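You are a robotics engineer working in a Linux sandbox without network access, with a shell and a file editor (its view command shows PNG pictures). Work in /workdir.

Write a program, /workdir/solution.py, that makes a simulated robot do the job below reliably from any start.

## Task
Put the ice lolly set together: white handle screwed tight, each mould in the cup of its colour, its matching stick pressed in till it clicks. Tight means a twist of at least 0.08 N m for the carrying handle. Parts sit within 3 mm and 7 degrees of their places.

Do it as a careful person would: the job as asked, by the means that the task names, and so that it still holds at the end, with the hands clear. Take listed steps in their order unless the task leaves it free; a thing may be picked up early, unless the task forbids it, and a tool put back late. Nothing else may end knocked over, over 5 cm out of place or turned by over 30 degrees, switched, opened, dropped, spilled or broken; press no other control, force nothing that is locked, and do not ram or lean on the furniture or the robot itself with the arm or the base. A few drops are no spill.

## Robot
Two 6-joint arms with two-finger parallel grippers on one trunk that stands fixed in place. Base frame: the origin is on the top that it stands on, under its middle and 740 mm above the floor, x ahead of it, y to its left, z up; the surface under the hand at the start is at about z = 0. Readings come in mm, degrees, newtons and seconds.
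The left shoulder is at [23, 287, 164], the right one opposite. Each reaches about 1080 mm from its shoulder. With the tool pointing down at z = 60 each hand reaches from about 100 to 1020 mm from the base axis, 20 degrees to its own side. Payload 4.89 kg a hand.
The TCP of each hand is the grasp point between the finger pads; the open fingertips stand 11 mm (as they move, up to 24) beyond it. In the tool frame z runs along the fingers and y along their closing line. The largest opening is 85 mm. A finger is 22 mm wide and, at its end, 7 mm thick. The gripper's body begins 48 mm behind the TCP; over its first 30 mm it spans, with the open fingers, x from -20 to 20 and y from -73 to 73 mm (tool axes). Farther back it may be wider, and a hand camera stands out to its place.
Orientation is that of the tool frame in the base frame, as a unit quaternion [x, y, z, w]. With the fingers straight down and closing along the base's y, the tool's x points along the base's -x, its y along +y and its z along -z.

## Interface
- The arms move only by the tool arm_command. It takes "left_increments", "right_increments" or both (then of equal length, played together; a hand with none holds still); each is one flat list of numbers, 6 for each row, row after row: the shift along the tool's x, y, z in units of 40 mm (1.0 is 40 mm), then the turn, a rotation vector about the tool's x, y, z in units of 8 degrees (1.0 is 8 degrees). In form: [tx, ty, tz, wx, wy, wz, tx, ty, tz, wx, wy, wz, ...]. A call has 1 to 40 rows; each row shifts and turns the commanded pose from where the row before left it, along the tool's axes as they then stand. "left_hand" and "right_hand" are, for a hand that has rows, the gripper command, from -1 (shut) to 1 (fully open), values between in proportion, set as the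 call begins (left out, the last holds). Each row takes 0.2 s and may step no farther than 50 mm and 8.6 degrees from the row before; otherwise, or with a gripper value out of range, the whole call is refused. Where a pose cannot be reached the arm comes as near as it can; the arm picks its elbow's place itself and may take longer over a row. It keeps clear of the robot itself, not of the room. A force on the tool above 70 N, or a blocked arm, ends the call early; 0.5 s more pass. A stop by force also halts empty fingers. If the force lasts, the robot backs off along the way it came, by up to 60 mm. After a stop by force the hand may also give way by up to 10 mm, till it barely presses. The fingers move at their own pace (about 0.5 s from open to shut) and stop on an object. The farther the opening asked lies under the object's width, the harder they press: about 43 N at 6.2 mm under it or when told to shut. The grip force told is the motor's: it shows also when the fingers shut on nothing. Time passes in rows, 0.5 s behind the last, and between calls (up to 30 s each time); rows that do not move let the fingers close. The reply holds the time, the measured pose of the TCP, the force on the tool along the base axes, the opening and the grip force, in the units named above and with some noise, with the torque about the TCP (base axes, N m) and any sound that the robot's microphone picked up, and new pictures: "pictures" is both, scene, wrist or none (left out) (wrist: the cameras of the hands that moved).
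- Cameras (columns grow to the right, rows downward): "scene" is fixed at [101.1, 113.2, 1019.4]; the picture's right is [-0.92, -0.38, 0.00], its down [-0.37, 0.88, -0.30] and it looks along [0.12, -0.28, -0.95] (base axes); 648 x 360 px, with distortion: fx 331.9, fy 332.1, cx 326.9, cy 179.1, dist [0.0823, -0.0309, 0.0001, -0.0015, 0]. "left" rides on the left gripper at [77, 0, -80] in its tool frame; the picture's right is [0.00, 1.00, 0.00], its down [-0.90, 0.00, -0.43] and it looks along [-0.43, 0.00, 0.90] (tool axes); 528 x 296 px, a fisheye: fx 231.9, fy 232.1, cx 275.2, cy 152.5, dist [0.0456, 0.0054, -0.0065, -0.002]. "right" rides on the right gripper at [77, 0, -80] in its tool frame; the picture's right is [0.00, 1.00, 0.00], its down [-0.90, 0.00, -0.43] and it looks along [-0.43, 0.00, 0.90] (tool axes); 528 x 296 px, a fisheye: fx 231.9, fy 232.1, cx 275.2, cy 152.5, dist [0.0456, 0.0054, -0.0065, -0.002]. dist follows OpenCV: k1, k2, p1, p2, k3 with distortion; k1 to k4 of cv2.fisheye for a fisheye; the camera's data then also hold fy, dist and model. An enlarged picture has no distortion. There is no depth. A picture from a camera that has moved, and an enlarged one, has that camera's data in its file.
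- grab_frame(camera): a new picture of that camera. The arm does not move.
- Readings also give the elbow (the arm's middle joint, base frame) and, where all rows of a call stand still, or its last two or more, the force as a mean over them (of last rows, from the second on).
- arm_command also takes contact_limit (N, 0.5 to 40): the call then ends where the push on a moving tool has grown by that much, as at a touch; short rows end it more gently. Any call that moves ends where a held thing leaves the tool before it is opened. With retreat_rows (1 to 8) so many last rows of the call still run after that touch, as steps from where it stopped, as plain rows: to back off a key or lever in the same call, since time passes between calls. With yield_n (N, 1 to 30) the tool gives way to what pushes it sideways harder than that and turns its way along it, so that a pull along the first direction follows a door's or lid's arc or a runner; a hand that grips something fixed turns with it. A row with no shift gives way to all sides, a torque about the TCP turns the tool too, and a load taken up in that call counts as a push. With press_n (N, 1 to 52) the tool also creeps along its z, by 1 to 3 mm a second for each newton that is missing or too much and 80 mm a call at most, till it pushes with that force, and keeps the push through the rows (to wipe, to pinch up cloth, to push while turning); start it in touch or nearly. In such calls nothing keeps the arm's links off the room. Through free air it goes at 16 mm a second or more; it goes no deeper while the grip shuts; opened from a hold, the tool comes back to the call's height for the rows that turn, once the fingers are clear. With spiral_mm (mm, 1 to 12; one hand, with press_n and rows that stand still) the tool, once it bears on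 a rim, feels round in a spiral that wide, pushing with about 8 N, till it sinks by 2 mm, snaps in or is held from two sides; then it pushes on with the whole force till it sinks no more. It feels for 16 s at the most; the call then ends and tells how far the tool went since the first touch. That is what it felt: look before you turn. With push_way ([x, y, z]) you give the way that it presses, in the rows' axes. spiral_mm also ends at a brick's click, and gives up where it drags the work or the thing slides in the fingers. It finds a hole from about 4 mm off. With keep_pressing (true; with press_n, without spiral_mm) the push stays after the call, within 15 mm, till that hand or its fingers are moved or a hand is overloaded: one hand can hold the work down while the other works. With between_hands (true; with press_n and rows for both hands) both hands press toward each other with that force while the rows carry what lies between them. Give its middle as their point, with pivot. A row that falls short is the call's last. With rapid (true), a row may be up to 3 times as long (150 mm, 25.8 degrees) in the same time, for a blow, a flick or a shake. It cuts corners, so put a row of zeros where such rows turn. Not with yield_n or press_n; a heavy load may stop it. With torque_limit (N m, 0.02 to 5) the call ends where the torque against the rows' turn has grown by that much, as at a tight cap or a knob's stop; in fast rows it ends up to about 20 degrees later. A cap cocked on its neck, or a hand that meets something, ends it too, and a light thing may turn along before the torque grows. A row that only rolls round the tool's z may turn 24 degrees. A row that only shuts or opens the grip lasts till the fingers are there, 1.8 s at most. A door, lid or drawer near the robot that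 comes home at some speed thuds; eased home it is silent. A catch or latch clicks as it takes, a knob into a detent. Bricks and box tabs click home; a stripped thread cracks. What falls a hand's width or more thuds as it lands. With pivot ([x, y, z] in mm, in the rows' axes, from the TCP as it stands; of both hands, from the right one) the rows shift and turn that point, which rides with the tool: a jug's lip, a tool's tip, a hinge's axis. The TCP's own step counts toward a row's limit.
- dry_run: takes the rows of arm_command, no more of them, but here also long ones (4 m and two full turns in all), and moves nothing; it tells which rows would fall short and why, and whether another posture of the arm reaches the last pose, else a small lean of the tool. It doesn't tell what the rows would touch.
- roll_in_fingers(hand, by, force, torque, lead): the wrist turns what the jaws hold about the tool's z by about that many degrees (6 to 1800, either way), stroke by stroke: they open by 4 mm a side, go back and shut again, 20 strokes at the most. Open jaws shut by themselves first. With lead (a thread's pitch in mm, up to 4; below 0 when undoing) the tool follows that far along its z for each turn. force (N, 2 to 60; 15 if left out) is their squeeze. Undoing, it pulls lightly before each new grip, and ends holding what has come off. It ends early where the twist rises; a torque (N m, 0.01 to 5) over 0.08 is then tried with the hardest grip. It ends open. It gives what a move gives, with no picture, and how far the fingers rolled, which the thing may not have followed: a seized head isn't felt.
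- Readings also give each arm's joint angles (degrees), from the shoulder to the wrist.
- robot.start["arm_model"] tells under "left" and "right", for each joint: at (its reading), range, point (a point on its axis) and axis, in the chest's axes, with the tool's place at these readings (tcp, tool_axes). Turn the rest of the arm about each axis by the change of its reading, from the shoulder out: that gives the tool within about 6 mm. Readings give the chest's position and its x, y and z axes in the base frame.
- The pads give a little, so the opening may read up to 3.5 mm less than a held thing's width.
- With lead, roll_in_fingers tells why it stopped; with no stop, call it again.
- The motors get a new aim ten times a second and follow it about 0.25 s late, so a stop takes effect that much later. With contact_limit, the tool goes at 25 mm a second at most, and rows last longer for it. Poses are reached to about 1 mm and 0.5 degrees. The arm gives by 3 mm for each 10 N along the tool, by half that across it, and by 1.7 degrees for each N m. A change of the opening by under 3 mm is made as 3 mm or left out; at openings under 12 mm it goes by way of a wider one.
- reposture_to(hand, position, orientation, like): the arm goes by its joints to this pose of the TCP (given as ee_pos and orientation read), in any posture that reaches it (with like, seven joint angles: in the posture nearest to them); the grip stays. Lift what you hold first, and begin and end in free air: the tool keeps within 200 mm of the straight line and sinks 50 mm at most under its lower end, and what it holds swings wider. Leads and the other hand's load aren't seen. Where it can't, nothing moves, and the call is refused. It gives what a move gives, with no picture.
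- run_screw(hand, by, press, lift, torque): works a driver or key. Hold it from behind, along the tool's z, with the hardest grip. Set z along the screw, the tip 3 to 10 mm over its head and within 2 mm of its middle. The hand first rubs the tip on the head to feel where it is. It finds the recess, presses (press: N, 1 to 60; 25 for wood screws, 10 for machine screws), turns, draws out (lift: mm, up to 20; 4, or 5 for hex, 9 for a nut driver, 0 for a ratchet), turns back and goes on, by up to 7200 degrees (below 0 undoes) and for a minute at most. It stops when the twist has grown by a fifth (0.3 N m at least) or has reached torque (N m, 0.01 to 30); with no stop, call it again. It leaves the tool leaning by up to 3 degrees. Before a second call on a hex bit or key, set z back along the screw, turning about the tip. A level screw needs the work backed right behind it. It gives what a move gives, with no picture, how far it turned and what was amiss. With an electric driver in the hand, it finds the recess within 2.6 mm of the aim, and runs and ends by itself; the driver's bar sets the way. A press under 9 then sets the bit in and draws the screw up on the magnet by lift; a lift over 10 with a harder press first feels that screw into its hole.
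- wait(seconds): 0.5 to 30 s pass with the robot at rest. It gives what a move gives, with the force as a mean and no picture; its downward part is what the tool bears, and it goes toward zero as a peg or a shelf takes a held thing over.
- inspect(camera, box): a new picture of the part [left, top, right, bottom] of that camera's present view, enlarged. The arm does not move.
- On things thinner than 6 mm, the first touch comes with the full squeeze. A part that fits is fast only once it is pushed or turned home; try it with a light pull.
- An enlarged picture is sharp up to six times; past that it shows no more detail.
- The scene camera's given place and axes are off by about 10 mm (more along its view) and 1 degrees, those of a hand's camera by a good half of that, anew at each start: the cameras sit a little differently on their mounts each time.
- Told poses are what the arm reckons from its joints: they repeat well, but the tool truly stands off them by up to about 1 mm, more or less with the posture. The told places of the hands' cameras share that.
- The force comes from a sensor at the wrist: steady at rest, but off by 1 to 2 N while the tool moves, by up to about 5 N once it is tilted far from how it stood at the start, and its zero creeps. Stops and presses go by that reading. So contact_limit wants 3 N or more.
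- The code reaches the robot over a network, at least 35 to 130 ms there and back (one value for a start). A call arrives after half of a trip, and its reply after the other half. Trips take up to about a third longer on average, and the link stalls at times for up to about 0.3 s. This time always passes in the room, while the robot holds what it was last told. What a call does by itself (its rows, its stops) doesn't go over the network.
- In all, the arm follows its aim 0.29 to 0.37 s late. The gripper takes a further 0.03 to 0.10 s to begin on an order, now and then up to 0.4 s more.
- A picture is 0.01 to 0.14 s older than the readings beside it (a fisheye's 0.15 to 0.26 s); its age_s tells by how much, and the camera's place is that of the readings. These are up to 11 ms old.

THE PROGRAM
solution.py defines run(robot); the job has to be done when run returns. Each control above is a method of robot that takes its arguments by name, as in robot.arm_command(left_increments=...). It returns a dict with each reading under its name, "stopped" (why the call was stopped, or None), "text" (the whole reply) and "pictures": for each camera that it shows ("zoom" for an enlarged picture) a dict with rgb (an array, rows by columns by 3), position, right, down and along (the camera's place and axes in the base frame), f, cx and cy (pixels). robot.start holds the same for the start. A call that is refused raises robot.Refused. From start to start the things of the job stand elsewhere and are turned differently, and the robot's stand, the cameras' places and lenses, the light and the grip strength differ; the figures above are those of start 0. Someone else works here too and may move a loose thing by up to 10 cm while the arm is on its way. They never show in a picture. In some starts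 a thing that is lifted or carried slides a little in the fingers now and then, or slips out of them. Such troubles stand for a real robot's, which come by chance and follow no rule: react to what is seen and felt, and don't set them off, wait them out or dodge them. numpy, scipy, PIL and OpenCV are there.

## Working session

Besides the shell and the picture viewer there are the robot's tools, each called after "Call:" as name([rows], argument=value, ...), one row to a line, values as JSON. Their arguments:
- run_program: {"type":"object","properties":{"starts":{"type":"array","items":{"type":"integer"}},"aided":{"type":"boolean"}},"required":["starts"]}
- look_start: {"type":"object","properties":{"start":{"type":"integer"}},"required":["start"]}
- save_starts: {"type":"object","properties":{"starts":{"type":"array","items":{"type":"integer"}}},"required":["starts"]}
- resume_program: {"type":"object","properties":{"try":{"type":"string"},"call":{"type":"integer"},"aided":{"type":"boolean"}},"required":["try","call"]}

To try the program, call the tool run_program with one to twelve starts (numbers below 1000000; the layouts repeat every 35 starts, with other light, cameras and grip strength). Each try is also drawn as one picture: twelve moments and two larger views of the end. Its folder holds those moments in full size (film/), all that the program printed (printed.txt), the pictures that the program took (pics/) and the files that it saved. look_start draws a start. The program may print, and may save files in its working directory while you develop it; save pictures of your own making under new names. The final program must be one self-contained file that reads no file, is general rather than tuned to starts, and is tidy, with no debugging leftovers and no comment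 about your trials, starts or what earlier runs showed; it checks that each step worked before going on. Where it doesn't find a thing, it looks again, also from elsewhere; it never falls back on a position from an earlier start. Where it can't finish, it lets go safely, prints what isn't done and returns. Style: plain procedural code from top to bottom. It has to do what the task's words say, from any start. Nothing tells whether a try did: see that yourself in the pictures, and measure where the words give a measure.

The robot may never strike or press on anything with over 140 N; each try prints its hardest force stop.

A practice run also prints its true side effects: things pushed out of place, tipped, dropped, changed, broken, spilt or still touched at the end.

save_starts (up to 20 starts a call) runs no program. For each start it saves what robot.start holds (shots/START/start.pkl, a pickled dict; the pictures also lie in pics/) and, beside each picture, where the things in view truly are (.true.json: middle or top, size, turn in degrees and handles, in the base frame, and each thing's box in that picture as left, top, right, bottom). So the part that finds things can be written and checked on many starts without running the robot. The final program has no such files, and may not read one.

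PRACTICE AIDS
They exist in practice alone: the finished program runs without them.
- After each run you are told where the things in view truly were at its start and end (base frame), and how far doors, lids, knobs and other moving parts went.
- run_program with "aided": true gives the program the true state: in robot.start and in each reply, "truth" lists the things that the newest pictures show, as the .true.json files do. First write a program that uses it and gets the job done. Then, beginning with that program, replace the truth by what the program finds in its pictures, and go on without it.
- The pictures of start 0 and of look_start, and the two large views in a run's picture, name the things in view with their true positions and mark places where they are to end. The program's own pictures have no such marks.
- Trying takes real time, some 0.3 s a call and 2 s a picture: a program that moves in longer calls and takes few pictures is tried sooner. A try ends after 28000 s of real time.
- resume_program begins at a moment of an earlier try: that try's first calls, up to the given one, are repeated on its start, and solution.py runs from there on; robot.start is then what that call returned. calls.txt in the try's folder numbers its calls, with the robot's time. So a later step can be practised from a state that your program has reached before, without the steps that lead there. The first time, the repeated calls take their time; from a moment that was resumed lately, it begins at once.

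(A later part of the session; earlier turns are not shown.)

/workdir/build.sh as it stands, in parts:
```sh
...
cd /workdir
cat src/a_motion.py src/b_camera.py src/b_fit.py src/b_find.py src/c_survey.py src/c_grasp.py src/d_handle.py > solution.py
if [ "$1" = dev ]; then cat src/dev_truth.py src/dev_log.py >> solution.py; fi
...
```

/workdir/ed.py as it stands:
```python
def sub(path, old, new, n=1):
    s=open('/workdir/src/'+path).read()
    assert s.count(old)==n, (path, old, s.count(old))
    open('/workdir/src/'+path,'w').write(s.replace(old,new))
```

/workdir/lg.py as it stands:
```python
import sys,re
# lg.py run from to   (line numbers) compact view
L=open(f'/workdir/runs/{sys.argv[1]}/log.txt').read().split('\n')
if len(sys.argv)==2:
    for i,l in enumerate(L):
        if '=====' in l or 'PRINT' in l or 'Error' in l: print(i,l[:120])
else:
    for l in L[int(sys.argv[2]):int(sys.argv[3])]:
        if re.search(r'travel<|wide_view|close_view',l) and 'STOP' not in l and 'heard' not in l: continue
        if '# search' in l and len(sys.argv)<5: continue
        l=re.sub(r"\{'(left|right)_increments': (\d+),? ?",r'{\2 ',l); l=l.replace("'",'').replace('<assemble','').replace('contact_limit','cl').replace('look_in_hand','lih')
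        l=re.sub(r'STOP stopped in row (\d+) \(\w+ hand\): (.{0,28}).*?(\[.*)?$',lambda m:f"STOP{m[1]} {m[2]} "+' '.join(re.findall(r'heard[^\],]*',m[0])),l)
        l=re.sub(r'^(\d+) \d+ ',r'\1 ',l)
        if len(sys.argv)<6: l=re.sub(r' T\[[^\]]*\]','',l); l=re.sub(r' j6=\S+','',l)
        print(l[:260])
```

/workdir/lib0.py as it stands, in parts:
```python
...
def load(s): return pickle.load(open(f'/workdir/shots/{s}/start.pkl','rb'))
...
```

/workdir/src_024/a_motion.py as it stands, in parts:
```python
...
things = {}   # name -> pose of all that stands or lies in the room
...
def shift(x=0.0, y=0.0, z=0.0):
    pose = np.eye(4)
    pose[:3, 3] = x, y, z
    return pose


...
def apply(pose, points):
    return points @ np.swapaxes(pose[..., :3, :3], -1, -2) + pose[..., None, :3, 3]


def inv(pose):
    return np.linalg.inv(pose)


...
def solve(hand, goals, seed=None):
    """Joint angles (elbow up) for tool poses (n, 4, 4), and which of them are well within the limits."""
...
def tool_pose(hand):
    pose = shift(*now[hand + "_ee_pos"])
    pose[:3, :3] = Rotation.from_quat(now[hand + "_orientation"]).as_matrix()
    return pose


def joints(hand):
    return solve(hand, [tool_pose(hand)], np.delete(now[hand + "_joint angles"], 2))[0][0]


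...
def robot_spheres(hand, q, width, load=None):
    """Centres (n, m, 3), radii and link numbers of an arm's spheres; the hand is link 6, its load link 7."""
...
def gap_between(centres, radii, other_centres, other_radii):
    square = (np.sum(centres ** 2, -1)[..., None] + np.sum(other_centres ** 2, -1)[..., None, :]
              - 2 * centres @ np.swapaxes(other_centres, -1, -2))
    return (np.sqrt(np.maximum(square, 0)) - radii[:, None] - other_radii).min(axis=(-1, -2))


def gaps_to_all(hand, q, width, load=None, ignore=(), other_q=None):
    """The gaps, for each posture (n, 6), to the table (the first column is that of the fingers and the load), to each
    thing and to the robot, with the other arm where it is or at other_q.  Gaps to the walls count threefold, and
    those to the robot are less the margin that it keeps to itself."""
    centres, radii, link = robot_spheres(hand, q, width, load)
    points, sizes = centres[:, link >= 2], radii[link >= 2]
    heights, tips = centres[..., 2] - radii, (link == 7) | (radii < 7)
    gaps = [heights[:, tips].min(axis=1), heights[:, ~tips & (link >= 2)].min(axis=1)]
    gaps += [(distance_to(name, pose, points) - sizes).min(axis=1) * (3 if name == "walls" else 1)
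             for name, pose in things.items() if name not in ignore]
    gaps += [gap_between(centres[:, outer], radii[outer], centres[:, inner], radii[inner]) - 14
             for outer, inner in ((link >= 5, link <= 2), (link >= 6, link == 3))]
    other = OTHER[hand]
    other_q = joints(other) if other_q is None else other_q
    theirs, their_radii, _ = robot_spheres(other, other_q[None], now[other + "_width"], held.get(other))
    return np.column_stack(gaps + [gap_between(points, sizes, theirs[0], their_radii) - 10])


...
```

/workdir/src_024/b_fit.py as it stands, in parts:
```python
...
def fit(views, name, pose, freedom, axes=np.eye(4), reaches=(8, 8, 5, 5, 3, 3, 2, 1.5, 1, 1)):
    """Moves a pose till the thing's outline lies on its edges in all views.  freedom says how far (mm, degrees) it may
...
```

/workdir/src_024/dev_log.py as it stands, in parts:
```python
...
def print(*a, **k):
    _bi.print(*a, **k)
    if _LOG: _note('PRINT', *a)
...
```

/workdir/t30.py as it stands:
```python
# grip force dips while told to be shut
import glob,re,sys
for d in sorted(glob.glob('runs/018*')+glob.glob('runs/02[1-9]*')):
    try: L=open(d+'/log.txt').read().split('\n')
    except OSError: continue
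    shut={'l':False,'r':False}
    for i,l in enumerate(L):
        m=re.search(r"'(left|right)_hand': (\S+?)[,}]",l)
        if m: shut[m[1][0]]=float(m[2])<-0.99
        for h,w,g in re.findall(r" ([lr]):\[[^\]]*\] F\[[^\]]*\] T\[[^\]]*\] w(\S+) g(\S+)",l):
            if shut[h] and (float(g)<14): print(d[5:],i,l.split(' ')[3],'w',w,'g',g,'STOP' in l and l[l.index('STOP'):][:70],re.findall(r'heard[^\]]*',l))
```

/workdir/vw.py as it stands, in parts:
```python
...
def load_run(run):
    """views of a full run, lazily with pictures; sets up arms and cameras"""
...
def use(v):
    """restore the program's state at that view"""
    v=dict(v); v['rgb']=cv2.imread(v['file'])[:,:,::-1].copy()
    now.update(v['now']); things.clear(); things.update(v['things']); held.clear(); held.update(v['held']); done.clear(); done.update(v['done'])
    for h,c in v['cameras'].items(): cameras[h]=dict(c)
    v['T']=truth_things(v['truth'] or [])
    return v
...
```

Call:
run_program(starts=[210,211,212,213,214,215,216,217,218,219,220,221], aided=true)

```text
start 210: the program ran to its end; ended at 873 s after 447 calls; force stops 0; side effects: none; picture: runs/024_start210/film.png
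truly, at the start (base frame, mm): lolly stand middle [277.0, -111.0, 19.0], turned -87.0 degrees; yellow lolly mould middle [343.0, 61.0, 41.0], turned -66.0 degrees; green lolly mould middle [125.0, -188.0, 41.0], turned -98.0 degrees; orange lolly mould middle [303.0, 170.0, 41.0], turned 74.0 degrees; pink lolly mould middle [148.0, 122.0, 41.0], turned 82.0 degrees; blue lolly mould middle [140.0, -70.0, 41.0], turned -138.0 degrees; purple lolly mould middle [484.0, 143.0, 41.0], turned -77.0 degrees; carrying handle middle [440.0, 30.0, 16.0], turned 50.0 degrees; yellow lolly stick middle [474.0, -272.0, 24.0], turned 23.0 degrees; green lolly stick middle [147.0, -256.0, 24.0], turned 178.0 degrees; orange lolly stick middle [399.0, -465.0, 24.0], turned 100.0 degrees; pink lolly stick middle [246.0, -461.0, 24.0], turned 168.0 degrees; blue lolly stick middle [466.0, -128.0, 24.0], turned -102.0 degrees; purple lolly stick middle [486.0, -369.0, 24.0], turned 2.0 degrees; leaflet middle [613.0, -135.0, 133.0], turned -90.0 degrees; stick holder middle [314.0, -350.0, 31.0], turned -90.0 degrees
truly, at the end (base frame, mm): lolly stand middle [277.0, -112.0, 19.0], turned -88.0 degrees; yellow lolly mould middle [279.0, -171.0, 49.0], turned 65.0 degrees; green lolly mould middle [330.0, -139.0, 49.0], turned 130.0 degrees; orange lolly mould middle [328.0, -79.0, 49.0], turned -40.0 degrees; pink lolly mould middle [274.0, -52.0, 49.0], turned 54.0 degrees; blue lolly mould middle [223.0, -85.0, 49.0], turned -89.0 degrees; purple lolly mould middle [226.0, -145.0, 49.0], turned -32.0 degrees; carrying handle middle [277.0, -112.0, 86.0], turned -145.0 degrees; yellow lolly stick middle [279.0, -171.0, 85.0], turned 93.0 degrees; green lolly stick middle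 [330.0, -139.0, 85.0], turned 93.0 degrees; orange lolly stick middle [328.0, -79.0, 85.0], turned 93.0 degrees; pink lolly stick middle [274.0, -52.0, 85.0], turned -87.0 degrees; blue lolly stick middle [223.0, -85.0, 85.0], turned -87.0 degrees; purple lolly stick middle [226.0, -145.0, 85.0], turned -87.0 degrees; stick holder middle [314.0, -350.0, 31.0], turned -90.0 degrees; pulp strainer middle [405.0, 375.0, 15.0], turned -90.0 degrees
The set is put together.
calls 447 t 872.5 real 1738

start 211: the program ran to its end; ended at 858 s after 432 calls; force stops 0; side effects: none; picture: runs/024_start211/film.png
truly, at the start (base frame, mm): lolly stand middle [308.0, -11.0, 19.0], turned -89.0 degrees; yellow lolly mould middle [224.0, 141.0, 41.0], turned 49.0 degrees; green lolly mould middle [482.0, 306.0, 41.0], turned 98.0 degrees; orange lolly mould middle [326.0, 298.0, 41.0], turned 159.0 degrees; pink lolly mould middle [317.0, 129.0, 41.0], turned 123.0 degrees; blue lolly mould middle [351.0, 224.0, 41.0], turned -103.0 degrees; purple lolly mould middle [131.0, 200.0, 41.0], turned -159.0 degrees; carrying handle middle [455.0, 180.0, 16.0], turned -121.0 degrees; yellow lolly stick middle [456.0, -9.0, 24.0], turned -101.0 degrees; green lolly stick middle [146.0, -245.0, 24.0], turned 140.0 degrees; orange lolly stick middle [450.0, -207.0, 23.0], turned -132.0 degrees; pink lolly stick middle [137.0, -157.0, 24.0], turned -170.0 degrees; blue lolly stick middle [139.0, -11.0, 23.0], turned -120.0 degrees; purple lolly stick middle [238.0, -164.0, 57.0], turned -90.0 degrees; leaflet middle [617.0, 23.0, 133.0], turned -91.0 degrees; small lemon half middle [350.0, 410.0, 18.0], turned -90.0 degrees
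truly, at the end (base frame, mm): lolly stand middle [309.0, -12.0, 19.0], turned -92.0 degrees; yellow lolly mould middle [308.0, -72.0, 49.0], turned 42.0 degrees; green lolly mould middle [360.0, -43.0, 49.0], turned -130.0 degrees; orange lolly mould middle [362.0, 16.0, 49.0], turned -117.0 degrees; pink lolly mould middle [311.0, 49.0, 49.0], turned -60.0 degrees; blue lolly mould middle [258.0, 19.0, 49.0], turned 116.0 degrees; purple lolly mould middle [256.0, -41.0, 49.0], turned 124.0 degrees; carrying handle middle [309.0, -12.0, 86.0], turned -137.0 degrees; yellow lolly stick middle [308.0, -72.0, 85.0], turned 89.0 degrees; green lolly stick middle [360.0, -43.0, 85.0], turned 89.0 degrees; orange lolly stick middle [362.0, 16.0, 85.0], turned 89.0 degrees; pink lolly stick middle [311.0, 49.0, 85.0], turned -91.0 degrees; blue lolly stick middle [258.0, 19.0, 85.0], turned -91.0 degrees; purple lolly stick middle [256.0, -41.0, 85.0], turned 89.0 degrees; stick holder middle [310.0, -200.0, 31.0], turned -90.0 degrees; small lemon half middle [350.0, 410.0, 18.0], turned -90.0 degrees
The set is put together.
calls 432 t 857.5 real 1747

start 212: the program ran to its end; ended at 1045 s after 526 calls; force stops 0; side effects: none; picture: runs/024_start212/film.png
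truly, at the start (base frame, mm): lolly stand middle [240.0, 0.0, 19.0], turned -97.0 degrees; yellow lolly mould middle [168.0, 181.0, 41.0], turned -137.0 degrees; green lolly mould middle [367.0, 307.0, 41.0], turned 135.0 degrees; orange lolly mould middle [95.0, 74.0, 41.0], turned -55.0 degrees; pink lolly mould middle [251.0, 240.0, 41.0], turned -88.0 degrees; blue lolly mould middle [183.0, 301.0, 41.0], turned 122.0 degrees; purple lolly mould middle [386.0, 189.0, 41.0], turned 67.0 degrees; carrying handle middle [303.0, 176.0, 16.0], turned 34.0 degrees; yellow lolly stick middle [332.0, -164.0, 57.0], turned -90.0 degrees; green lolly stick middle [231.0, -328.0, 24.0], turned -77.0 degrees; orange lolly stick middle [328.0, -318.0, 24.0], turned 99.0 degrees; pink lolly stick middle [420.0, -176.0, 21.0], turned 108.0 degrees; blue lolly stick middle [84.0, -207.0, 23.0], turned 80.0 degrees; purple lolly stick middle [418.0, -29.0, 23.0], turned 105.0 degrees; leaflet middle [559.0, 15.0, 133.0], turned -90.0 degrees; stick holder middle [260.0, -200.0, 31.0], turned -90.0 degrees
truly, at the end (base frame, mm): lolly stand middle [239.0, -1.0, 19.0], turned -98.0 degrees; yellow lolly mould middle [231.0, -59.0, 49.0], turned -43.0 degrees; green lolly mould middle [287.0, -37.0, 49.0], turned -108.0 degrees; orange lolly mould middle [295.0, 23.0, 49.0], turned -161.0 degrees; pink lolly mould middle [247.0, 59.0, 49.0], turned 173.0 degrees; blue lolly mould middle [191.0, 36.0, 49.0], turned -35.0 degrees; purple lolly mould middle [184.0, -24.0, 49.0], turned 77.0 degrees; carrying handle middle [239.0, -1.0, 86.0], turned -105.0 degrees; yellow lolly stick middle [231.0, -59.0, 85.0], turned -98.0 degrees; green lolly stick middle [287.0, -37.0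, 85.0], turned -97.0 degrees; orange lolly stick middle [295.0, 23.0, 85.0], turned 82.0 degrees; pink lolly stick middle [247.0, 59.0, 85.0], turned 83.0 degrees; blue lolly stick middle [191.0, 36.0, 85.0], turned -97.0 degrees; purple lolly stick middle [184.0, -24.0, 85.0], turned -96.0 degrees; small lemon half middle [300.0, 410.0, 18.0], turned -90.0 degrees; stick holder middle [260.0, -200.0, 31.0], turned -90.0 degrees
white handle: the white handle has left the left hand
green stick: the green stick has left the right hand
blue stick: the blue stick has to be taken anew
The set is put together.
calls 526 t 1045.2 real 1979

start 213: the program ran to its end; ended at 876 s after 442 calls; force stops 0; side effects: none; picture: runs/024_start213/film.png
truly, at the start (base frame, mm): lolly stand middle [300.0, 15.0, 19.0], turned -90.0 degrees; yellow lolly mould middle [233.0, 202.0, 41.0], turned -41.0 degrees; green lolly mould middle [230.0, 353.0, 41.0], turned 45.0 degrees; pink lolly mould middle [320.0, 187.0, 41.0], turned 113.0 degrees; blue lolly mould middle [423.0, 47.0, 41.0], turned 86.0 degrees; purple lolly mould middle [427.0, -49.0, 41.0], turned 108.0 degrees; carrying handle middle [409.0, 203.0, 16.0], turned -70.0 degrees; yellow lolly stick middle [457.0, -166.0, 24.0], turned -75.0 degrees; green lolly stick middle [149.0, -29.0, 23.0], turned 108.0 degrees; orange lolly stick middle [165.0, 74.0, 24.0], turned 56.0 degrees; pink lolly stick middle [472.0, -300.0, 24.0], turned -49.0 degrees; blue lolly stick middle [213.0, -344.0, 24.0], turned -64.0 degrees; purple lolly stick middle [150.0, -148.0, 23.0], turned -83.0 degrees; leaflet middle [614.0, 18.0, 133.0], turned -90.0 degrees; stick holder middle [310.0, -200.0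, 31.0], turned -90.0 degrees
truly, at the end (base frame, mm): lolly stand middle [301.0, 16.0, 19.0], turned -90.0 degrees; yellow lolly mould middle [300.0, -44.0, 49.0], turned -76.0 degrees; green lolly mould middle [352.0, -14.0, 49.0], turned 67.0 degrees; orange lolly mould middle [353.0, 46.0, 49.0], turned 152.0 degrees; pink lolly mould middle [301.0, 77.0, 49.0], turned -81.0 degrees; blue lolly mould middle [249.0, 47.0, 49.0], turned -94.0 degrees; purple lolly mould middle [249.0, -13.0, 49.0], turned -20.0 degrees; carrying handle middle [301.0, 16.0, 86.0], turned 86.0 degrees; yellow lolly stick middle [300.0, -44.0, 85.0], turned -91.0 degrees; green lolly stick middle [352.0, -14.0, 85.0], turned -91.0 degrees; orange lolly stick middle [353.0, 46.0, 85.0], turned -91.0 degrees; pink lolly stick middle [301.0, 77.0, 85.0], turned -90.0 degrees; blue lolly stick middle [249.0, 47.0, 85.0], turned -90.0 degrees; purple lolly stick middle [249.0, -13.0, 85.0], turned 89.0 degrees; stick holder middle [310.0, -200.0, 31.0], turned -90.0 degrees; small lemon half middle [350.0, 410.0, 18.0], turned -90.0 degrees
The set is put together.
calls 442 t 875.9 real 1709

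start 214: the program ran to its end; ended at 999 s after 508 calls; force stops 0; side effects: none; picture: runs/024_start214/film.png
truly, at the start (base frame, mm): lolly stand middle [286.0, -15.0, 19.0], turned 1.0 degrees; yellow lolly mould middle [334.0, 285.0, 41.0], turned -157.0 degrees; green lolly mould middle [408.0, 264.0, 41.0], turned -137.0 degrees; orange lolly mould middle [314.0, 192.0, 41.0], turned -19.0 degrees; pink lolly mould middle [463.0, 103.0, 41.0], turned -121.0 degrees; purple lolly mould middle [205.0, 129.0, 41.0], turned 154.0 degrees; carrying handle middle [164.0, 239.0, 16.0], turned 37.0 degrees; yellow lolly stick middle [369.0, -163.0, 57.0], turned -91.0 degrees; green lolly stick middle [151.0, -46.0, 24.0], turned -17.0 degrees; orange lolly stick middle [469.0, -2.0, 23.0], turned -70.0 degrees; pink lolly stick middle [381.0, -317.0, 24.0], turned 74.0 degrees; blue lolly stick middle [464.0, -102.0, 23.0], turned 58.0 degrees; purple lolly stick middle [95.0, -103.0, 23.0], turned 153.0 degrees; leaflet middle [612.0, -11.0, 133.0], turned -90.0 degrees; stick holder middle [297.0, -198.0, 31.0], turned -91.0 degrees; leaflet middle [609.0, 675.0, 133.0], turned -90.0 degrees
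truly, at the end (base frame, mm): lolly stand middle [286.0, -15.0, 19.0], turned 1.0 degrees; yellow lolly mould middle [347.0, -14.0, 49.0], turned 38.0 degrees; green lolly mould middle [315.0, 38.0, 49.0], turned 135.0 degrees; orange lolly mould middle [256.0, 37.0, 49.0], turned -25.0 degrees; pink lolly mould middle [227.0, -16.0, 49.0], turned -59.0 degrees; blue lolly mould middle [257.0, -68.0, 49.0], turned 115.0 degrees; purple lolly mould middle [317.0, -67.0, 49.0], turned -45.0 degrees; carrying handle middle [286.0, -15.0, 86.0], turned 7.0 degrees; yellow lolly stick middle [347.0, -14.0, 85.0], turned 121.0 degrees; green lolly stick middle [315.0, 38.0, 85.0], turned -179.0 degrees; orange lolly stick middle [256.0, 37.0, 85.0], turned -178.0 degrees; pink lolly stick middle [227.0, -16.0, 85.0], turned 1.0 degrees; blue lolly stick middle [257.0, -68.0, 85.0], turned 1.0 degrees; purple lolly stick middle [317.0, -67.0, 85.0], turned 2.0 degrees; small lemon half middle [350.0, 410.0, 18.0], turned -90.0 degrees; stick holder middle [297.0, -198.0, 31.0], turned -91.0 degrees
white handle: the white handle is not where it was
blue mould: the blue mould has to be taken anew
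The set is put together.
calls 508 t 999.0 real 1899

start 215: the program ran to its end; ended at 851 s after 453 calls; force stops 0; side effects: none; picture: runs/024_start215/film.png
truly, at the start (base frame, mm): lolly stand middle [300.0, -35.0, 19.0], turned -90.0 degrees; yellow lolly mould middle [450.0, -19.0, 41.0], turned 10.0 degrees; green lolly mould middle [143.0, 165.0, 41.0], turned -103.0 degrees; orange lolly mould middle [172.0, 316.0, 41.0], turned 104.0 degrees; pink lolly mould middle [129.0, -88.0, 41.0], turned 100.0 degrees; blue lolly mould middle [156.0, 22.0, 41.0], turned -103.0 degrees; purple lolly mould middle [390.0, 190.0, 41.0], turned -165.0 degrees; carrying handle middle [309.0, 120.0, 16.0], turned -12.0 degrees; yellow lolly stick middle [318.0, -370.0, 24.0], turned -169.0 degrees; green lolly stick middle [259.0, -357.0, 24.0], turned -2.0 degrees; orange lolly stick middle [467.0, -266.0, 23.0], turned -133.0 degrees; pink lolly stick middle [470.0, -347.0, 24.0], turned -62.0 degrees; blue lolly stick middle [440.0, -143.0, 23.0], turned -43.0 degrees; purple lolly stick middle [144.0, -266.0, 24.0], turned -38.0 degrees; leaflet middle [613.0, -46.0, 133.0], turned -91.0 degrees; stick holder middle [310.0, -250.0, 31.0], turned -90.0 degrees
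truly, at the end (base frame, mm): lolly stand middle [300.0, -36.0, 19.0], turned -91.0 degrees; yellow lolly mould middle [299.0, -95.0, 49.0], turned -36.0 degrees; green lolly mould middle [352.0, -68.0, 49.0], turned 61.0 degrees; orange lolly mould middle [353.0, -8.0, 49.0], turned -169.0 degrees; pink lolly mould middle [301.0, 23.0, 49.0], turned 148.0 degrees; blue lolly mould middle [249.0, -5.0, 49.0], turned 79.0 degrees; purple lolly mould middle [248.0, -65.0, 49.0], turned -173.0 degrees; carrying handle middle [300.0, -36.0, 86.0], turned 59.0 degrees; yellow lolly stick middle [299.0, -95.0, 85.0], turned 89.0 degrees; green lolly stick middle [352.0, -68.0, 85.0], turned 88.0 degrees; orange lolly stick middle [353.0, -8.0, 85.0], turned 88.0 degrees; pink lolly stick middle [301.0, 23.0, 85.0], turned -91.0 degrees; blue lolly stick middle [249.0, -5.0, 85.0], turned -91.0 degrees; purple lolly stick middle [248.0, -65.0, 85.0], turned -91.0 degrees; stick holder middle [310.0, -250.0, 31.0], turned -90.0 degrees; small lemon half middle [350.0, 360.0, 18.0], turned -90.0 degrees
The set is put together.
calls 453 t 851.1 real 1755

start 216: the program ran to its end; ended at 829 s after 421 calls; force stops 0; side effects: none; picture: runs/024_start216/film.png
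truly, at the start (base frame, mm): lolly stand middle [300.0, 15.0, 19.0], turned -90.0 degrees; yellow lolly mould middle [433.0, 273.0, 41.0], turned 180.0 degrees; green lolly mould middle [428.0, 23.0, 41.0], turned 177.0 degrees; orange lolly mould middle [249.0, 357.0, 41.0], turned 103.0 degrees; pink lolly mould middle [243.0, 157.0, 41.0], turned -161.0 degrees; blue lolly mould middle [170.0, 103.0, 41.0], turned 24.0 degrees; purple lolly mould middle [335.0, 217.0, 41.0], turned -67.0 degrees; carrying handle middle [437.0, 109.0, 16.0], turned 33.0 degrees; yellow lolly stick middle [364.0, -154.0, 57.0], turned -96.0 degrees; green lolly stick middle [342.0, -290.0, 24.0], turned 121.0 degrees; orange lolly stick middle [229.0, -324.0, 23.0], turned 61.0 degrees; pink lolly stick middle [357.0, -226.0, 57.0], turned -96.0 degrees; blue lolly stick middle [167.0, -38.0, 23.0], turned -120.0 degrees; purple lolly stick middle [118.0, -210.0, 24.0], turned -155.0 degrees; leaflet middle [609.0, 15.0, 133.0], turned -90.0 degrees; small lemon half middle [350.0, 410.0, 18.0], turned -90.0 degrees
truly, at the end (base frame, mm): lolly stand middle [300.0, 16.0, 19.0], turned -89.0 degrees; yellow lolly mould middle [300.0, -43.0, 49.0], turned 134.0 degrees; green lolly mould middle [352.0, -14.0, 49.0], turned -164.0 degrees; orange lolly mould middle [352.0, 47.0, 49.0], turned -111.0 degrees; pink lolly mould middle [298.0, 76.0, 49.0], turned 22.0 degrees; blue lolly mould middle [248.0, 45.0, 49.0], turned -90.0 degrees; purple lolly mould middle [248.0, -14.0, 49.0], turned -159.0 degrees; carrying handle middle [300.0, 16.0, 86.0], turned -104.0 degrees; yellow lolly stick middle [300.0, -43.0, 85.0], turned -90.0 degrees; green lolly stick middle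 [352.0, -14.0, 85.0], turned 90.0 degrees; orange lolly stick middle [352.0, 47.0, 85.0], turned -90.0 degrees; pink lolly stick middle [298.0, 76.0, 85.0], turned 91.0 degrees; blue lolly stick middle [248.0, 45.0, 85.0], turned -89.0 degrees; purple lolly stick middle [248.0, -14.0, 85.0], turned 91.0 degrees; small lemon half middle [350.0, 410.0, 18.0], turned -90.0 degrees; stick holder middle [289.0, -183.0, 31.0], turned -96.0 degrees
The set is put together.
calls 421 t 828.9 real 1625

start 217: the program ran to its end; ended at 877 s after 433 calls; force stops 0; side effects: none; picture: runs/024_start217/film.png
truly, at the start (base frame, mm): lolly stand middle [301.0, -48.0, 19.0], turned -88.0 degrees; yellow lolly mould middle [344.0, 203.0, 41.0], turned 72.0 degrees; green lolly mould middle [155.0, 107.0, 41.0], turned -105.0 degrees; orange lolly mould middle [372.0, 266.0, 41.0], turned 91.0 degrees; pink lolly mould middle [336.0, 85.0, 41.0], turned -93.0 degrees; blue lolly mould middle [96.0, 14.0, 41.0], turned -133.0 degrees; purple lolly mould middle [83.0, 122.0, 41.0], turned 5.0 degrees; carrying handle middle [464.0, 75.0, 16.0], turned 72.0 degrees; yellow lolly stick middle [228.0, -376.0, 24.0], turned -111.0 degrees; green lolly stick middle [238.0, -286.0, 57.0], turned -90.0 degrees; orange lolly stick middle [167.0, -155.0, 24.0], turned -93.0 degrees; pink lolly stick middle [312.0, -362.0, 24.0], turned 78.0 degrees; blue lolly stick middle [458.0, -195.0, 24.0], turned 146.0 degrees; purple lolly stick middle [130.0, -258.0, 24.0], turned -157.0 degrees; leaflet middle [613.0, -52.0, 133.0], turned -90.0 degrees; small lemon half middle [350.0, 360.0, 18.0], turned -90.0 degrees
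truly, at the end (base frame, mm): lolly stand middle [301.0, -49.0, 19.0], turned -89.0 degrees; yellow lolly mould middle [301.0, -109.0, 49.0], turned -117.0 degrees; green lolly mould middle [353.0, -77.0, 49.0], turned 179.0 degrees; orange lolly mould middle [352.0, -18.0, 49.0], turned 20.0 degrees; pink lolly mould middle [300.0, 11.0, 49.0], turned -67.0 degrees; blue lolly mould middle [248.0, -20.0, 49.0], turned -12.0 degrees; purple lolly mould middle [250.0, -80.0, 49.0], turned 166.0 degrees; carrying handle middle [301.0, -49.0, 86.0], turned 120.0 degrees; yellow lolly stick middle [301.0, -109.0, 85.0], turned -89.0 degrees; green lolly stick middle [353.0, -77.0, 85.0], turned 92.0 degrees; orange lolly stick middle [352.0, -18.0, 85.0], turned -89.0 degrees; pink lolly stick middle [300.0, 11.0, 85.0], turned 91.0 degrees; blue lolly stick middle [248.0, -20.0, 85.0], turned -89.0 degrees; purple lolly stick middle [250.0, -80.0, 85.0], turned -89.0 degrees; stick holder middle [310.0, -250.0, 31.0], turned -90.0 degrees; small lemon half middle [350.0, 360.0, 18.0], turned -90.0 degrees
The set is put together.
calls 433 t 876.6 real 1705

start 218: the program ran to its end; ended at 839 s after 432 calls; force stops 0; side effects: none; picture: runs/024_start218/film.png
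truly, at the start (base frame, mm): lolly stand middle [269.0, -20.0, 19.0], turned 89.0 degrees; yellow lolly mould middle [413.0, 50.0, 41.0], turned 174.0 degrees; green lolly mould middle [230.0, 216.0, 41.0], turned -112.0 degrees; orange lolly mould middle [151.0, 304.0, 41.0], turned -167.0 degrees; pink lolly mould middle [414.0, -74.0, 41.0], turned -48.0 degrees; blue lolly mould middle [429.0, 257.0, 41.0], turned -26.0 degrees; purple lolly mould middle [157.0, 147.0, 41.0], turned -12.0 degrees; carrying handle middle [317.0, 131.0, 16.0], turned -10.0 degrees; yellow lolly stick middle [463.0, -218.0, 23.0], turned 133.0 degrees; green lolly stick middle [377.0, -344.0, 24.0], turned -89.0 degrees; orange lolly stick middle [442.0, 110.0, 24.0], turned -1.0 degrees; pink lolly stick middle [154.0, -222.0, 24.0], turned -139.0 degrees; blue lolly stick middle [475.0, -143.0, 24.0], turned -89.0 degrees; purple lolly stick middle [238.0, -164.0, 57.0], turned -90.0 degrees; leaflet middle [609.0, 15.0, 133.0], turned -90.0 degrees; small lemon half middle [350.0, 410.0, 18.0], turned -90.0 degrees
truly, at the end (base frame, mm): lolly stand middle [270.0, -19.0, 19.0], turned 90.0 degrees; yellow lolly mould middle [270.0, 41.0, 49.0], turned -28.0 degrees; green lolly mould middle [217.0, 10.0, 49.0], turned 171.0 degrees; orange lolly mould middle [217.0, -49.0, 49.0], turned 114.0 degrees; pink lolly mould middle [269.0, -79.0, 49.0], turned -37.0 degrees; blue lolly mould middle [322.0, -49.0, 49.0], turned 60.0 degrees; purple lolly mould middle [321.0, 11.0, 49.0], turned 162.0 degrees; carrying handle middle [270.0, -19.0, 86.0], turned 13.0 degrees; yellow lolly stick middle [270.0, 41.0, 85.0], turned -90.0 degrees; green lolly stick middle [217.0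, 10.0, 85.0], turned -90.0 degrees; orange lolly stick middle [217.0, -49.0, 85.0], turned -90.0 degrees; pink lolly stick middle [269.0, -79.0, 85.0], turned 90.0 degrees; blue lolly stick middle [322.0, -49.0, 85.0], turned 90.0 degrees; purple lolly stick middle [321.0, 11.0, 85.0], turned 106.0 degrees; stick holder middle [310.0, -200.0, 31.0], turned -90.0 degrees; small lemon half middle [350.0, 410.0, 18.0], turned -90.0 degrees
The set is put together.
calls 432 t 839.1 real 1674

start 219: the program ran to its end; ended at 990 s after 474 calls; force stops 0; side effects: none; picture: runs/024_start219/film.png
truly, at the start (base frame, mm): lolly stand middle [205.0, -2.0, 19.0], turned 86.0 degrees; yellow lolly mould middle [428.0, 179.0, 41.0], turned -103.0 degrees; green lolly mould middle [317.0, 132.0, 41.0], turned 164.0 degrees; orange lolly mould middle [164.0, 228.0, 41.0], turned -89.0 degrees; pink lolly mould middle [253.0, 173.0, 41.0], turned -19.0 degrees; blue lolly mould middle [453.0, -7.0, 41.0], turned -104.0 degrees; purple lolly mould middle [270.0, 252.0, 41.0], turned 64.0 degrees; carrying handle middle [458.0, -141.0, 16.0], turned -127.0 degrees; yellow lolly stick middle [469.0, -216.0, 24.0], turned 1.0 degrees; green lolly stick middle [372.0, 25.0, 24.0], turned 117.0 degrees; orange lolly stick middle [365.0, -98.0, 24.0], turned 157.0 degrees; pink lolly stick middle [260.0, -374.0, 23.0], turned -78.0 degrees; blue lolly stick middle [343.0, -406.0, 24.0], turned -92.0 degrees; purple lolly stick middle [447.0, -372.0, 24.0], turned -88.0 degrees; leaflet middle [609.0, -35.0, 133.0], turned -90.0 degrees; stick holder middle [310.0, -250.0, 31.0], turned -90.0 degrees
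truly, at the end (base frame, mm): lolly stand middle [206.0, -3.0, 19.0], turned 85.0 degrees; yellow lolly mould middle [211.0, 57.0, 49.0], turned 7.0 degrees; green lolly mould middle [156.0, 32.0, 49.0], turned 20.0 degrees; orange lolly mould middle [151.0, -28.0, 49.0], turned 166.0 degrees; pink lolly mould middle [201.0, -63.0, 49.0], turned -63.0 degrees; blue lolly mould middle [255.0, -37.0, 49.0], turned -142.0 degrees; purple lolly mould middle [260.0, 23.0, 49.0], turned 106.0 degrees; carrying handle middle [206.0, -3.0, 86.0], turned 8.0 degrees; yellow lolly stick middle [211.0, 57.0, 85.0], turned -94.0 degrees; green lolly stick middle [156.0, 32.0, 85.0], turned 86.0 degrees; orange lolly stick middle [151.0, -28.0, 85.0], turned 85.0 degrees; pink lolly stick middle [201.0, -63.0, 85.0], turned -95.0 degrees; blue lolly stick middle [255.0, -37.0, 85.0], turned 85.0 degrees; purple lolly stick middle [260.0, 23.0, 85.0], turned -95.0 degrees; stick holder middle [310.0, -250.0, 31.0], turned -90.0 degrees; small lemon half middle [350.0, 360.0, 18.0], turned -90.0 degrees
blue stick: the blue stick is not where it was
The set is put together.
calls 474 t 990.0 real 1901

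start 220: the program ran to its end; ended at 943 s after 482 calls; force stops 0; side effects: none; picture: runs/024_start220/film.png
truly, at the start (base frame, mm): lolly stand middle [199.0, -47.0, 19.0], turned -107.0 degrees; yellow lolly mould middle [138.0, 108.0, 41.0], turned -146.0 degrees; green lolly mould middle [380.0, 100.0, 41.0], turned 43.0 degrees; orange lolly mould middle [158.0, 271.0, 41.0], turned 92.0 degrees; pink lolly mould middle [421.0, 166.0, 41.0], turned 163.0 degrees; blue lolly mould middle [397.0, 266.0, 41.0], turned 15.0 degrees; purple lolly mould middle [447.0, -133.0, 41.0], turned -108.0 degrees; carrying handle middle [276.0, 211.0, 16.0], turned -147.0 degrees; yellow lolly stick middle [162.0, -265.0, 24.0], turned -54.0 degrees; green lolly stick middle [338.0, -361.0, 24.0], turned 134.0 degrees; orange lolly stick middle [204.0, -370.0, 24.0], turned -142.0 degrees; pink lolly stick middle [461.0, -55.0, 23.0], turned 72.0 degrees; blue lolly stick middle [371.0, -29.0, 24.0], turned -69.0 degrees; purple lolly stick middle [463.0, -246.0, 24.0], turned -77.0 degrees; leaflet middle [617.0, -29.0, 133.0], turned -91.0 degrees; stick holder middle [310.0, -250.0, 31.0], turned -90.0 degrees
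truly, at the end (base frame, mm): lolly stand middle [198.0, -47.0, 19.0], turned -107.0 degrees; yellow lolly mould middle [181.0, -104.0, 49.0], turned -172.0 degrees; green lolly mould middle [239.0, -90.0, 49.0], turned 72.0 degrees; orange lolly mould middle [257.0, -33.0, 49.0], turned 162.0 degrees; pink lolly mould middle [216.0, 11.0, 49.0], turned -69.0 degrees; blue lolly mould middle [157.0, -4.0, 49.0], turned -178.0 degrees; purple lolly mould middle [140.0, -61.0, 49.0], turned -64.0 degrees; carrying handle middle [198.0, -47.0, 86.0], turned 103.0 degrees; yellow lolly stick middle [181.0, -104.0, 85.0], turned -107.0 degrees; green lolly stick middle [239.0, -90.0, 85.0], turned 74.0 degrees; orange lolly stick middle [257.0, -33.0, 85.0], turned -107.0 degrees; pink lolly stick middle [216.0, 11.0, 85.0], turned -107.0 degrees; blue lolly stick middle [157.0, -4.0, 85.0], turned -107.0 degrees; purple lolly stick middle [140.0, -61.0, 85.0], turned -107.0 degrees; stick holder middle [310.0, -250.0, 31.0], turned -90.0 degrees; small lemon half middle [350.0, 360.0, 18.0], turned -90.0 degrees
orange stick: the right hand did not arrive (stopped in row 11 (right hand): the held thing left the tool; the commanded pose is now the measured one)
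The set is put together.
calls 482 t 943.1 real 1842

start 221: the program ran to its end; ended at 907 s after 437 calls; force stops 0; side effects: none; picture: runs/024_start221/film.png
truly, at the start (base frame, mm): lolly stand middle [258.0, -57.0, 19.0], turned -7.0 degrees; yellow lolly mould middle [445.0, -14.0, 41.0], turned 25.0 degrees; green lolly mould middle [371.0, 139.0, 41.0], turned 61.0 degrees; orange lolly mould middle [79.0, 37.0, 41.0], turned -81.0 degrees; pink lolly mould middle [274.0, 217.0, 41.0], turned 147.0 degrees; blue lolly mould middle [448.0, 132.0, 41.0], turned 47.0 degrees; purple lolly mould middle [230.0, 85.0, 41.0], turned 112.0 degrees; carrying handle middle [400.0, 271.0, 16.0], turned 17.0 degrees; yellow lolly stick middle [274.0, -362.0, 24.0], turned -9.0 degrees; green lolly stick middle [238.0, -286.0, 57.0], turned -90.0 degrees; orange lolly stick middle [420.0, -96.0, 23.0], turned -134.0 degrees; pink lolly stick middle [121.0, -213.0, 24.0], turned 144.0 degrees; blue lolly stick middle [461.0, -214.0, 24.0], turned -164.0 degrees; purple lolly stick middle [486.0, -301.0, 24.0], turned -41.0 degrees; stick holder middle [310.0, -250.0, 31.0], turned -90.0 degrees; leaflet middle [609.0, -35.0, 133.0], turned -90.0 degrees
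truly, at the end (base frame, mm): lolly stand middle [258.0, -58.0, 19.0], turned -7.0 degrees; yellow lolly mould middle [317.0, -65.0, 49.0], turned 54.0 degrees; green lolly mould middle [294.0, -9.0, 49.0], turned 127.0 degrees; orange lolly mould middle [234.0, -2.0, 49.0], turned 47.0 degrees; pink lolly mould middle [199.0, -51.0, 49.0], turned -20.0 degrees; blue lolly mould middle [223.0, -107.0, 49.0], turned -65.0 degrees; purple lolly mould middle [282.0, -113.0, 49.0], turned 71.0 degrees; carrying handle middle [258.0, -58.0, 86.0], turned 69.0 degrees; yellow lolly stick middle [317.0, -65.0, 85.0], turned -6.0 degrees; green lolly stick middle [294.0, -9.0, 85.0], turned -6.0 degrees; orange lolly stick middle [234.0, -2.0, 85.0], turned -6.0 degrees; pink lolly stick middle [199.0, -51.0, 85.0], turned 174.0 degrees; blue lolly stick middle [223.0, -107.0, 85.0], turned 174.0 degrees; purple lolly stick middle [282.0, -113.0, 85.0], turned 174.0 degrees; stick holder middle [310.0, -250.0, 31.0], turned -90.0 degrees; small lemon half middle [350.0, 360.0, 18.0], turned -90.0 degrees
The set is put together.
calls 437 t 907.4 real 1715
```

```bash
cd /workdir; python3 sm.py 024 | grep -v 'put together' | cut -c1-150; grep -l 'leant on' runs/024*/log.txt; python3 t30.py | grep 024 | cut -c1-120
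```

```text
024_start210 591
024_start211 575
024_start212 722
    53 lift<assemble<assemble STOP stopped in row 2 (left hand): the held thing left the tool; the commanded pose is now the measured one ['stopped in
    54 white handle: the white handle has left the left hand
    220 stand moved [-1.3, -1.3] -0.1 support 0.62 err [-0.3, 2.9] yaw 0.0
    399 slide<raise_hand<lift STOP stopped in row 3 (right hand): the held thing left the tool; the commanded pose is now the measured one ['stopped i
    400 green stick: the green stick has left the right hand
    537 blue stick: the blue stick has to be taken anew
024_start213 586
024_start214 690
    50 white handle: the white handle is not where it was
    317 blue mould: the blue mould has to be taken anew
024_start215 598
    332 in hand True yellow stick [18.6, 0.6, 18.3] moved [-8.3, 0.6, -0.1] 3.4 support 0.71 err [0.6, -5.0, -4.7] tilt 42.4/42.0
    393 in hand True green stick [0.6, 0.3, 47.6] moved [0.0, 0.9, 4.3] 0.7 support 0.73 err [0.4, -0.7, 0.4] tilt 1.0/0.0
024_start216 563
024_start217 576
    400 in hand True orange stick [-27.7, -1.3, 23.9] moved [-0.2, -1.3, 0.4] 4.3 support 0.86 err [0.0, 1.6, 0.4] tilt 63.6/64.0
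024_start218 575
    453 in hand True pink stick [25.6, -0.8, 25.9] moved [1.5, -0.8, -4.6] 0.4 support 0.81 err [-0.0, -1.3, -0.2] tilt 51.0/48.0
024_start219 633
    449 slide<raise_hand<lift the arm would meet the robot's body; short by 8.0 mm and 0.0 degrees
    487 blue stick: the blue stick is not where it was
024_start220 643
    414 travel<meet<hand_over STOP stopped in row 11 (right hand): the held thing left the tool; the commanded pose is now the measured one ['stopped 
    415 orange stick: the right hand did not arrive (stopped in row 11 (right hand): the held thing left the tool; the commanded pose is now the measu
    467 in hand True pink stick [-24.4, 0.8, 26.9] moved [1.7, 0.8, 3.7] 0.1 support 0.72 err [0.1, -1.2, -1.3] tilt 59.2/66.0
024_start221 580
runs/024_start210/log.txt
```

```bash
cd /workdir && python3 lg.py 024_start212 518 545 | cut -c1-170; echo; python3 lg.py 024_start214 300 322 | cut -c1-170; echo; grep -n 'leant on' runs/024_start210/log.txt | sed 's/T\[[^]]*\]//' | cut -c1-420; python3 lg.py 024_start219 444 452 | cut -c1-250
```

```text
   # =========== assemble blue stick
379  in_reach<can_fetch<choose_grasp dry_run {20 }   [every row is in reach]
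380 745.9 set_opening<pick_up  {3 right_hand: -0.44} r:[400.1, -320.3, 339.4] F[0.9, -0.4, -0.1] w24.0 g0.1  
382 750.9 slide<pick_up  {5 } r:[91.9, -188.5, 72.6] F[-1.3, -0.2, -1.9] w24.0 g0.0  
   # fit pick_up blue stick moved [-1.4, -0.9, -0.0] [0.0, -0.2, 0.1] support 0.86 err [-0.6, -0.0, 0.5] tilt 108.4/107.0
384 751.9 slide<pick_up  {1 } r:[91.0, -188.5, 71.7] F[-1.8, 0.5, -1.5] w24.0 g0.0  
385 754.5 slide<pick_up  {10 cl: 4} r:[92.1, -215.3, 40.8] F[-1.6, -0.4, -1.4] w24.0 g0.0  
386 756.0 set_opening<grip<pick_up  {3 right_hand: -1.0} r:[92.2, -215.2, 40.9] F[-1.5, -0.8, -0.9] w4.0 g16.0  
387 757.2 lift  {2 } r:[92.0, -215.0, 110.8] F[-1.7, -0.7, -2.4] w4.0 g16.8  
388 758.3 slide<raise_hand<lift  {2 } r:[92.1, -215.3, 121.2] F[-1.2, 0.4, -2.0] w4.0 g16.7  
390 767.0 slide<put_down<meet  {3 } r:[359.8, -359.6, 67.5] F[0.7, -0.7, 0.9] w4.0 g16.3  
391 770.0 slide<put_down<meet  {14 cl: 3} r:[359.7, -360.0, 29.1] F[0.9, 0.1, -0.4] w4.0 g16.2 STOP12 the force on the tool change 
392 771.4 set_opening<let_go<put_down  {3 right_hand: -0.32} r:[359.7, -360.0, 29.1] F[0.8, -0.1, -0.1] w28.8 g0.0  
393 772.7 slide<back_off<put_down  {3 } r:[359.6, -360.2, 69.4] F[0.8, -0.3, 0.6] w28.8 g0.1  
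394 774.6 slide<raise_hand<put_down  {6 } r:[359.3, -359.3, 209.3] F[0.3, -0.4, 0.3] w28.8 g0.0  
   # PRINT blue stick: the blue stick has to be taken anew
395 776.1 recover<_run_code wait {seconds: 1} l:[381.2, 339.6, 339.0] F[1.6, -0.1, 0.2] w30.0 g0.0 r:[359.3, -359.3, 209.3] F[0.2, -0.4, 0.4] w28.8 g0.0  

221  in_reach<can_fetch<choose_grasp dry_run {27 }   [every row is in reach]
222 424.1 set_opening<pick_up  {3 left_hand: 0.18} l:[225.8, -16.1, 194.9] F[-0.3, 1.0, -0.5] w48.4 g0.1  
224 430.8 slide<pick_up  {5 } l:[209.1, 337.2, 76.4] F[-0.9, -0.7, 1.8] w48.4 g0.1  
   # fit pick_up blue mould moved [0.2, -0.3, -0.2] [-0.0, -0.0, 0.7] support 0.89 err [1.2, -0.6, -0.2] tilt 0.0/0.0
226 431.8 slide<pick_up  {1 } l:[210.2, 337.3, 74.8] F[-0.4, -0.8, 1.4] w48.4 g0.1  
227 434.4 slide<pick_up  {9 cl: 4} l:[191.7, 345.6, 40.6] F[-1.2, -1.1, 1.6] w48.4 g0.1  
228 435.9 set_opening<grip<pick_up  {3 left_hand: -1.0} l:[191.8, 345.6, 40.8] F[-1.0, -1.4, 1.4] w33.3 g27.4  
229 436.8 lift  {1 } l:[191.2, 345.6, 64.9] F[-0.8, -1.3, 0.4] w33.3 g27.9  
230 438.4 slide<raise_hand<lift  {4 } l:[192.3, 345.3, 145.7] F[-0.4, -0.9, 0.1] w33.3 g28.1  
232 444.6 slide<put_down<meet  {3 } l:[319.2, 200.2, 85.9] F[-0.4, 0.5, 0.2] w33.3 g27.2  
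233 447.7 slide<put_down<meet  {14 cl: 3} l:[320.7, 200.2, 46.1] F[-0.3, 0.6, 2.1] w33.3 g27.7 STOP13 the force on the tool change 
234 449.2 set_opening<let_go<put_down  {3 left_hand: 0.37} l:[320.6, 200.3, 46.0] F[-0.6, 0.5, 0.6] w58.0 g0.0  
235 450.5 slide<back_off<put_down  {3 } l:[319.9, 200.7, 85.8] F[-0.2, 0.5, 0.1] w58.0 g0.0  
236 452.3 slide<raise_hand<put_down  {5 } l:[320.1, 200.5, 206.5] F[-0.1, 0.4, -0.3] w58.0 g0.0  
   # PRINT blue mould: the blue mould has to be taken anew
237 453.8 recover<_run_code wait {seconds: 1} l:[320.1, 200.5, 206.3] F[-0.4, 0.3, -0.2] w58.0 g0.0 r:[400.2, -320.9, 337.8] F[-0.1, 0.8, -0.9] w44.0 g0.1  

368:279 1111 526.5 slide<raise_hand<lift  {'right_increments': 3} r:[171.6, -255.3, 142.6] F[0.0, 2.0, -4.6]  w4.0 g22.6 j6=-169.7  ['the right upper arm leant on something, up to 4 N']
   # fit pick_up pink stick moved [0.8, -0.5, 0.0] [-0.9, 0.0, -0.4] support 0.88 err [0.8, 0.7, 0.5] tilt 108.3/107.0
339 665.7 slide<pick_up  {1 } r:[260.6, -372.7, 81.6] F[1.5, 0.4, 1.7] w24.1 g0.0  
340 668.3 slide<pick_up  {10 cl: 4} r:[247.0, -359.7, 45.2] F[1.2, -0.3, 1.3] w24.1 g0.0  
341 669.8 set_opening<grip<pick_up  {3 right_hand: -1.0} r:[247.0, -359.7, 45.1] F[1.4, -0.2, 1.2] w4.1 g34.1  
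342 672.4 lift  {9 } r:[229.2, -349.3, 115.7] F[1.4, -0.2, 0.7] w4.1 g33.6  
343 673.5 slide<raise_hand<lift  {3 } r:[229.4, -350.1, 136.6] F[2.5, -0.6, -0.5] w4.1 g33.5  ["right hand out of reach, approached as far as the arm can: row 2 (row 2: the arm would meet the robots body; short by 8.0 mm and 0.0 degrees)"]
344 676.3 set_opening<meet<hand_over  {3 left_hand: -0.11} l:[382.1, 338.3, 341.1] F[-0.8, -0.2, -0.9] w37.7 g0.0  
```

```bash
cd /workdir && python3 lg.py 024_start210 360 372 s t | cut -c1-190; cat > t36.py <<'EOF'
exec(open('vw.py').read())
vs=load_run('024_start210'); v=use([v for v in vs if v['n']<279][-1]); hand='right'
name='green stick'; T=tool_pose(hand)@shift(z=40); P=things.pop(name); P=fit([v],name,P,(9,9,.3,.5,.5,9)); load=(name,inv(T)@P)
print(np.round(T[:3],2),np.round(P[:3,3]))
for z in (T[2,3],70,90,110,120,130,143):
    G=T.copy(); G[:3,3]=[171.6,-255.3,z] if z>100 else [*T[:2,3],z]
    q,ok=solve(hand,[G],joints(hand)); c,r,link=robot_spheres(hand,q,4,load); c=c[0]
    o=link>=5; i=link<=2
    D=np.linalg.norm(c[o][:,None]-c[i],axis=2)-r[o][:,None]-r[i]; a,b=np.unravel_index(D.argmin(),D.shape)
    print(round(z),np.round(q[0]),round(D.min(),1),'link',link[o][a],np.round(apply(inv(G),c[o][a][None])[0]),r[o][a],'vs',link[i][b],np.round(c[i][b]),r[i][b], 'load',round(D[link[o]==7].min(),1))
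EOF
python3 t36.py
```

```text
273 518.8 slide<pick_up  {5 } r:[180.1, -255.5, 82.7] F[-1.1, 0.9, -0.3] T[-0.13, -0.14, 0.02] w24.0 g0.0 j6=-170.8  
   # fit pick_up green stick moved [0.6, 0.1, 0.0] [0.4, 0.1, 0.1] support 0.78 err [1.1, 0.9, -0.5] tilt 108.6/109.0
275 519.8 slide<pick_up  {1 } r:[179.9, -255.6, 83.9] F[-1.0, 0.3, -0.1] T[-0.04, -0.12, 0.0] w24.0 g0.1 j6=-170.2  
276 522.5 slide<pick_up  {10 cl: 4} r:[171.4, -255.4, 44.3] F[-1.0, 0.7, 0.0] T[-0.1, -0.14, 0.03] w24.0 g0.1 j6=-170.1  
277 524.0 set_opening<grip<pick_up  {3 right_hand: -1.0} r:[171.4, -255.4, 44.3] F[-1.4, 0.6, 0.1] T[-0.09, -0.2, 0.02] w4.0 g22.0 j6=-170.1  
278 525.2 lift  {2 } r:[171.7, -255.4, 114.5] F[-1.0, 0.6, -0.5] T[-0.08, -0.13, 0.02] w4.0 g22.2 j6=-169.8  
279 526.5 slide<raise_hand<lift  {3 } r:[171.6, -255.3, 142.6] F[0.0, 2.0, -4.6] T[-0.11, -0.38, -0.03] w4.0 g22.6 j6=-169.7  [the right upper arm leant on something, up to 4 N]
280 529.1 set_opening<meet<hand_over  {3 left_hand: -0.11} l:[379.4, 340.6, 338.6] F[-0.1, -0.4, -0.7] T[0.06, -0.02, -0.01] w38.0 g0.1 j6=-10.0  
283 538.0 slide<meet<hand_over  {5 } l:[419.4, -4.8, 163.4] F[1.2, -2.4, 1.8] T[0.36, 0.05, -0.08] w38.0 g0.2 j6=25.0  
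[[ 9.7000e-01 -2.0000e-02 -2.4000e-01  1.7057e+02]
 [-1.0000e-02 -1.0000e+00  1.0000e-02 -2.5511e+02]
 [-2.4000e-01 -1.0000e-02 -9.7000e-01  4.3850e+01]] [ 148. -255.   24.]
44 [   9.  -33.  157.  110.   87. -170.] 28.0 link 6 [ -43.   -0. -103.] 27.0 vs 1 [  35. -264.  164.] 64.0 load 92.9
70 [   9.  -37.  154.  103.   87. -170.] 28.7 link 6 [ -43.    0. -103.] 27.0 vs 1 [  35. -264.  164.] 64.0 load 73.4
90 [   9.  -39.  151.   98.   87. -170.] 33.1 link 6 [ -43.    0. -103.] 27.0 vs 1 [  35. -264.  164.] 64.0 load 58.0
110 [   9.  -41.  148.   94.   87. -170.] 41.0 link 6 [ -43.    0. -103.] 27.0 vs 1 [  35. -264.  164.] 64.0 load 42.6
120 [   9.  -42.  147.   92.   87. -170.] 35.2 link 7 [-52.   0.  47.] 8.8 vs 1 [  35. -264.  164.] 64.0 load 35.2
130 [   9.  -42.  146.   90.   87. -170.] 28.3 link 7 [-52.   0.  47.] 8.8 vs 1 [  35. -264.  164.] 64.0 load 28.3
143 [   9.  -43.  144.   87.   87. -170.] 20.1 link 7 [-52.   0.  47.] 8.8 vs 1 [  35. -264.  164.] 64.0 load 20.1
```

```bash
cd /workdir && export OMP_NUM_THREADS=1 OPENBLAS_NUM_THREADS=1; python3 - <<'EOF'
from ed import sub
sub('a_motion.py','''    gaps += [gap_between(centres[:, outer], radii[outer], centres[:, inner], radii[inner]) - 14
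             for outer''','''    padded = radii + np.where(link == 7, 30, 14)
    gaps += [gap_between(centres[:, outer], padded[outer], centres[:, inner], radii[inner])
             for outer''')
sub('a_motion.py','''those to the robot are less the margin that it keeps to itself."""''','''those to the robot are less the margin that it keeps to itself, or a wider one for the load."""''')
EOF
timeout 570 python3 t12.py > t12.out 2>&1; grep -c views t12.out; grep -v 'views\|tight' t12.out | cut -c1-170; grep views t12.out | awk '{for(i=1;i<=NF;i++) if($i=="sim") printf "%s ", $(i+1)} END {print ""}'
```

```text
35
610 544 547 589 591 553 587 555 585 572 572 573 565 589 535 552 587 582 564 607 594 574 542 567 532 456 533 588 569 575 438 586 583 485 621 
```

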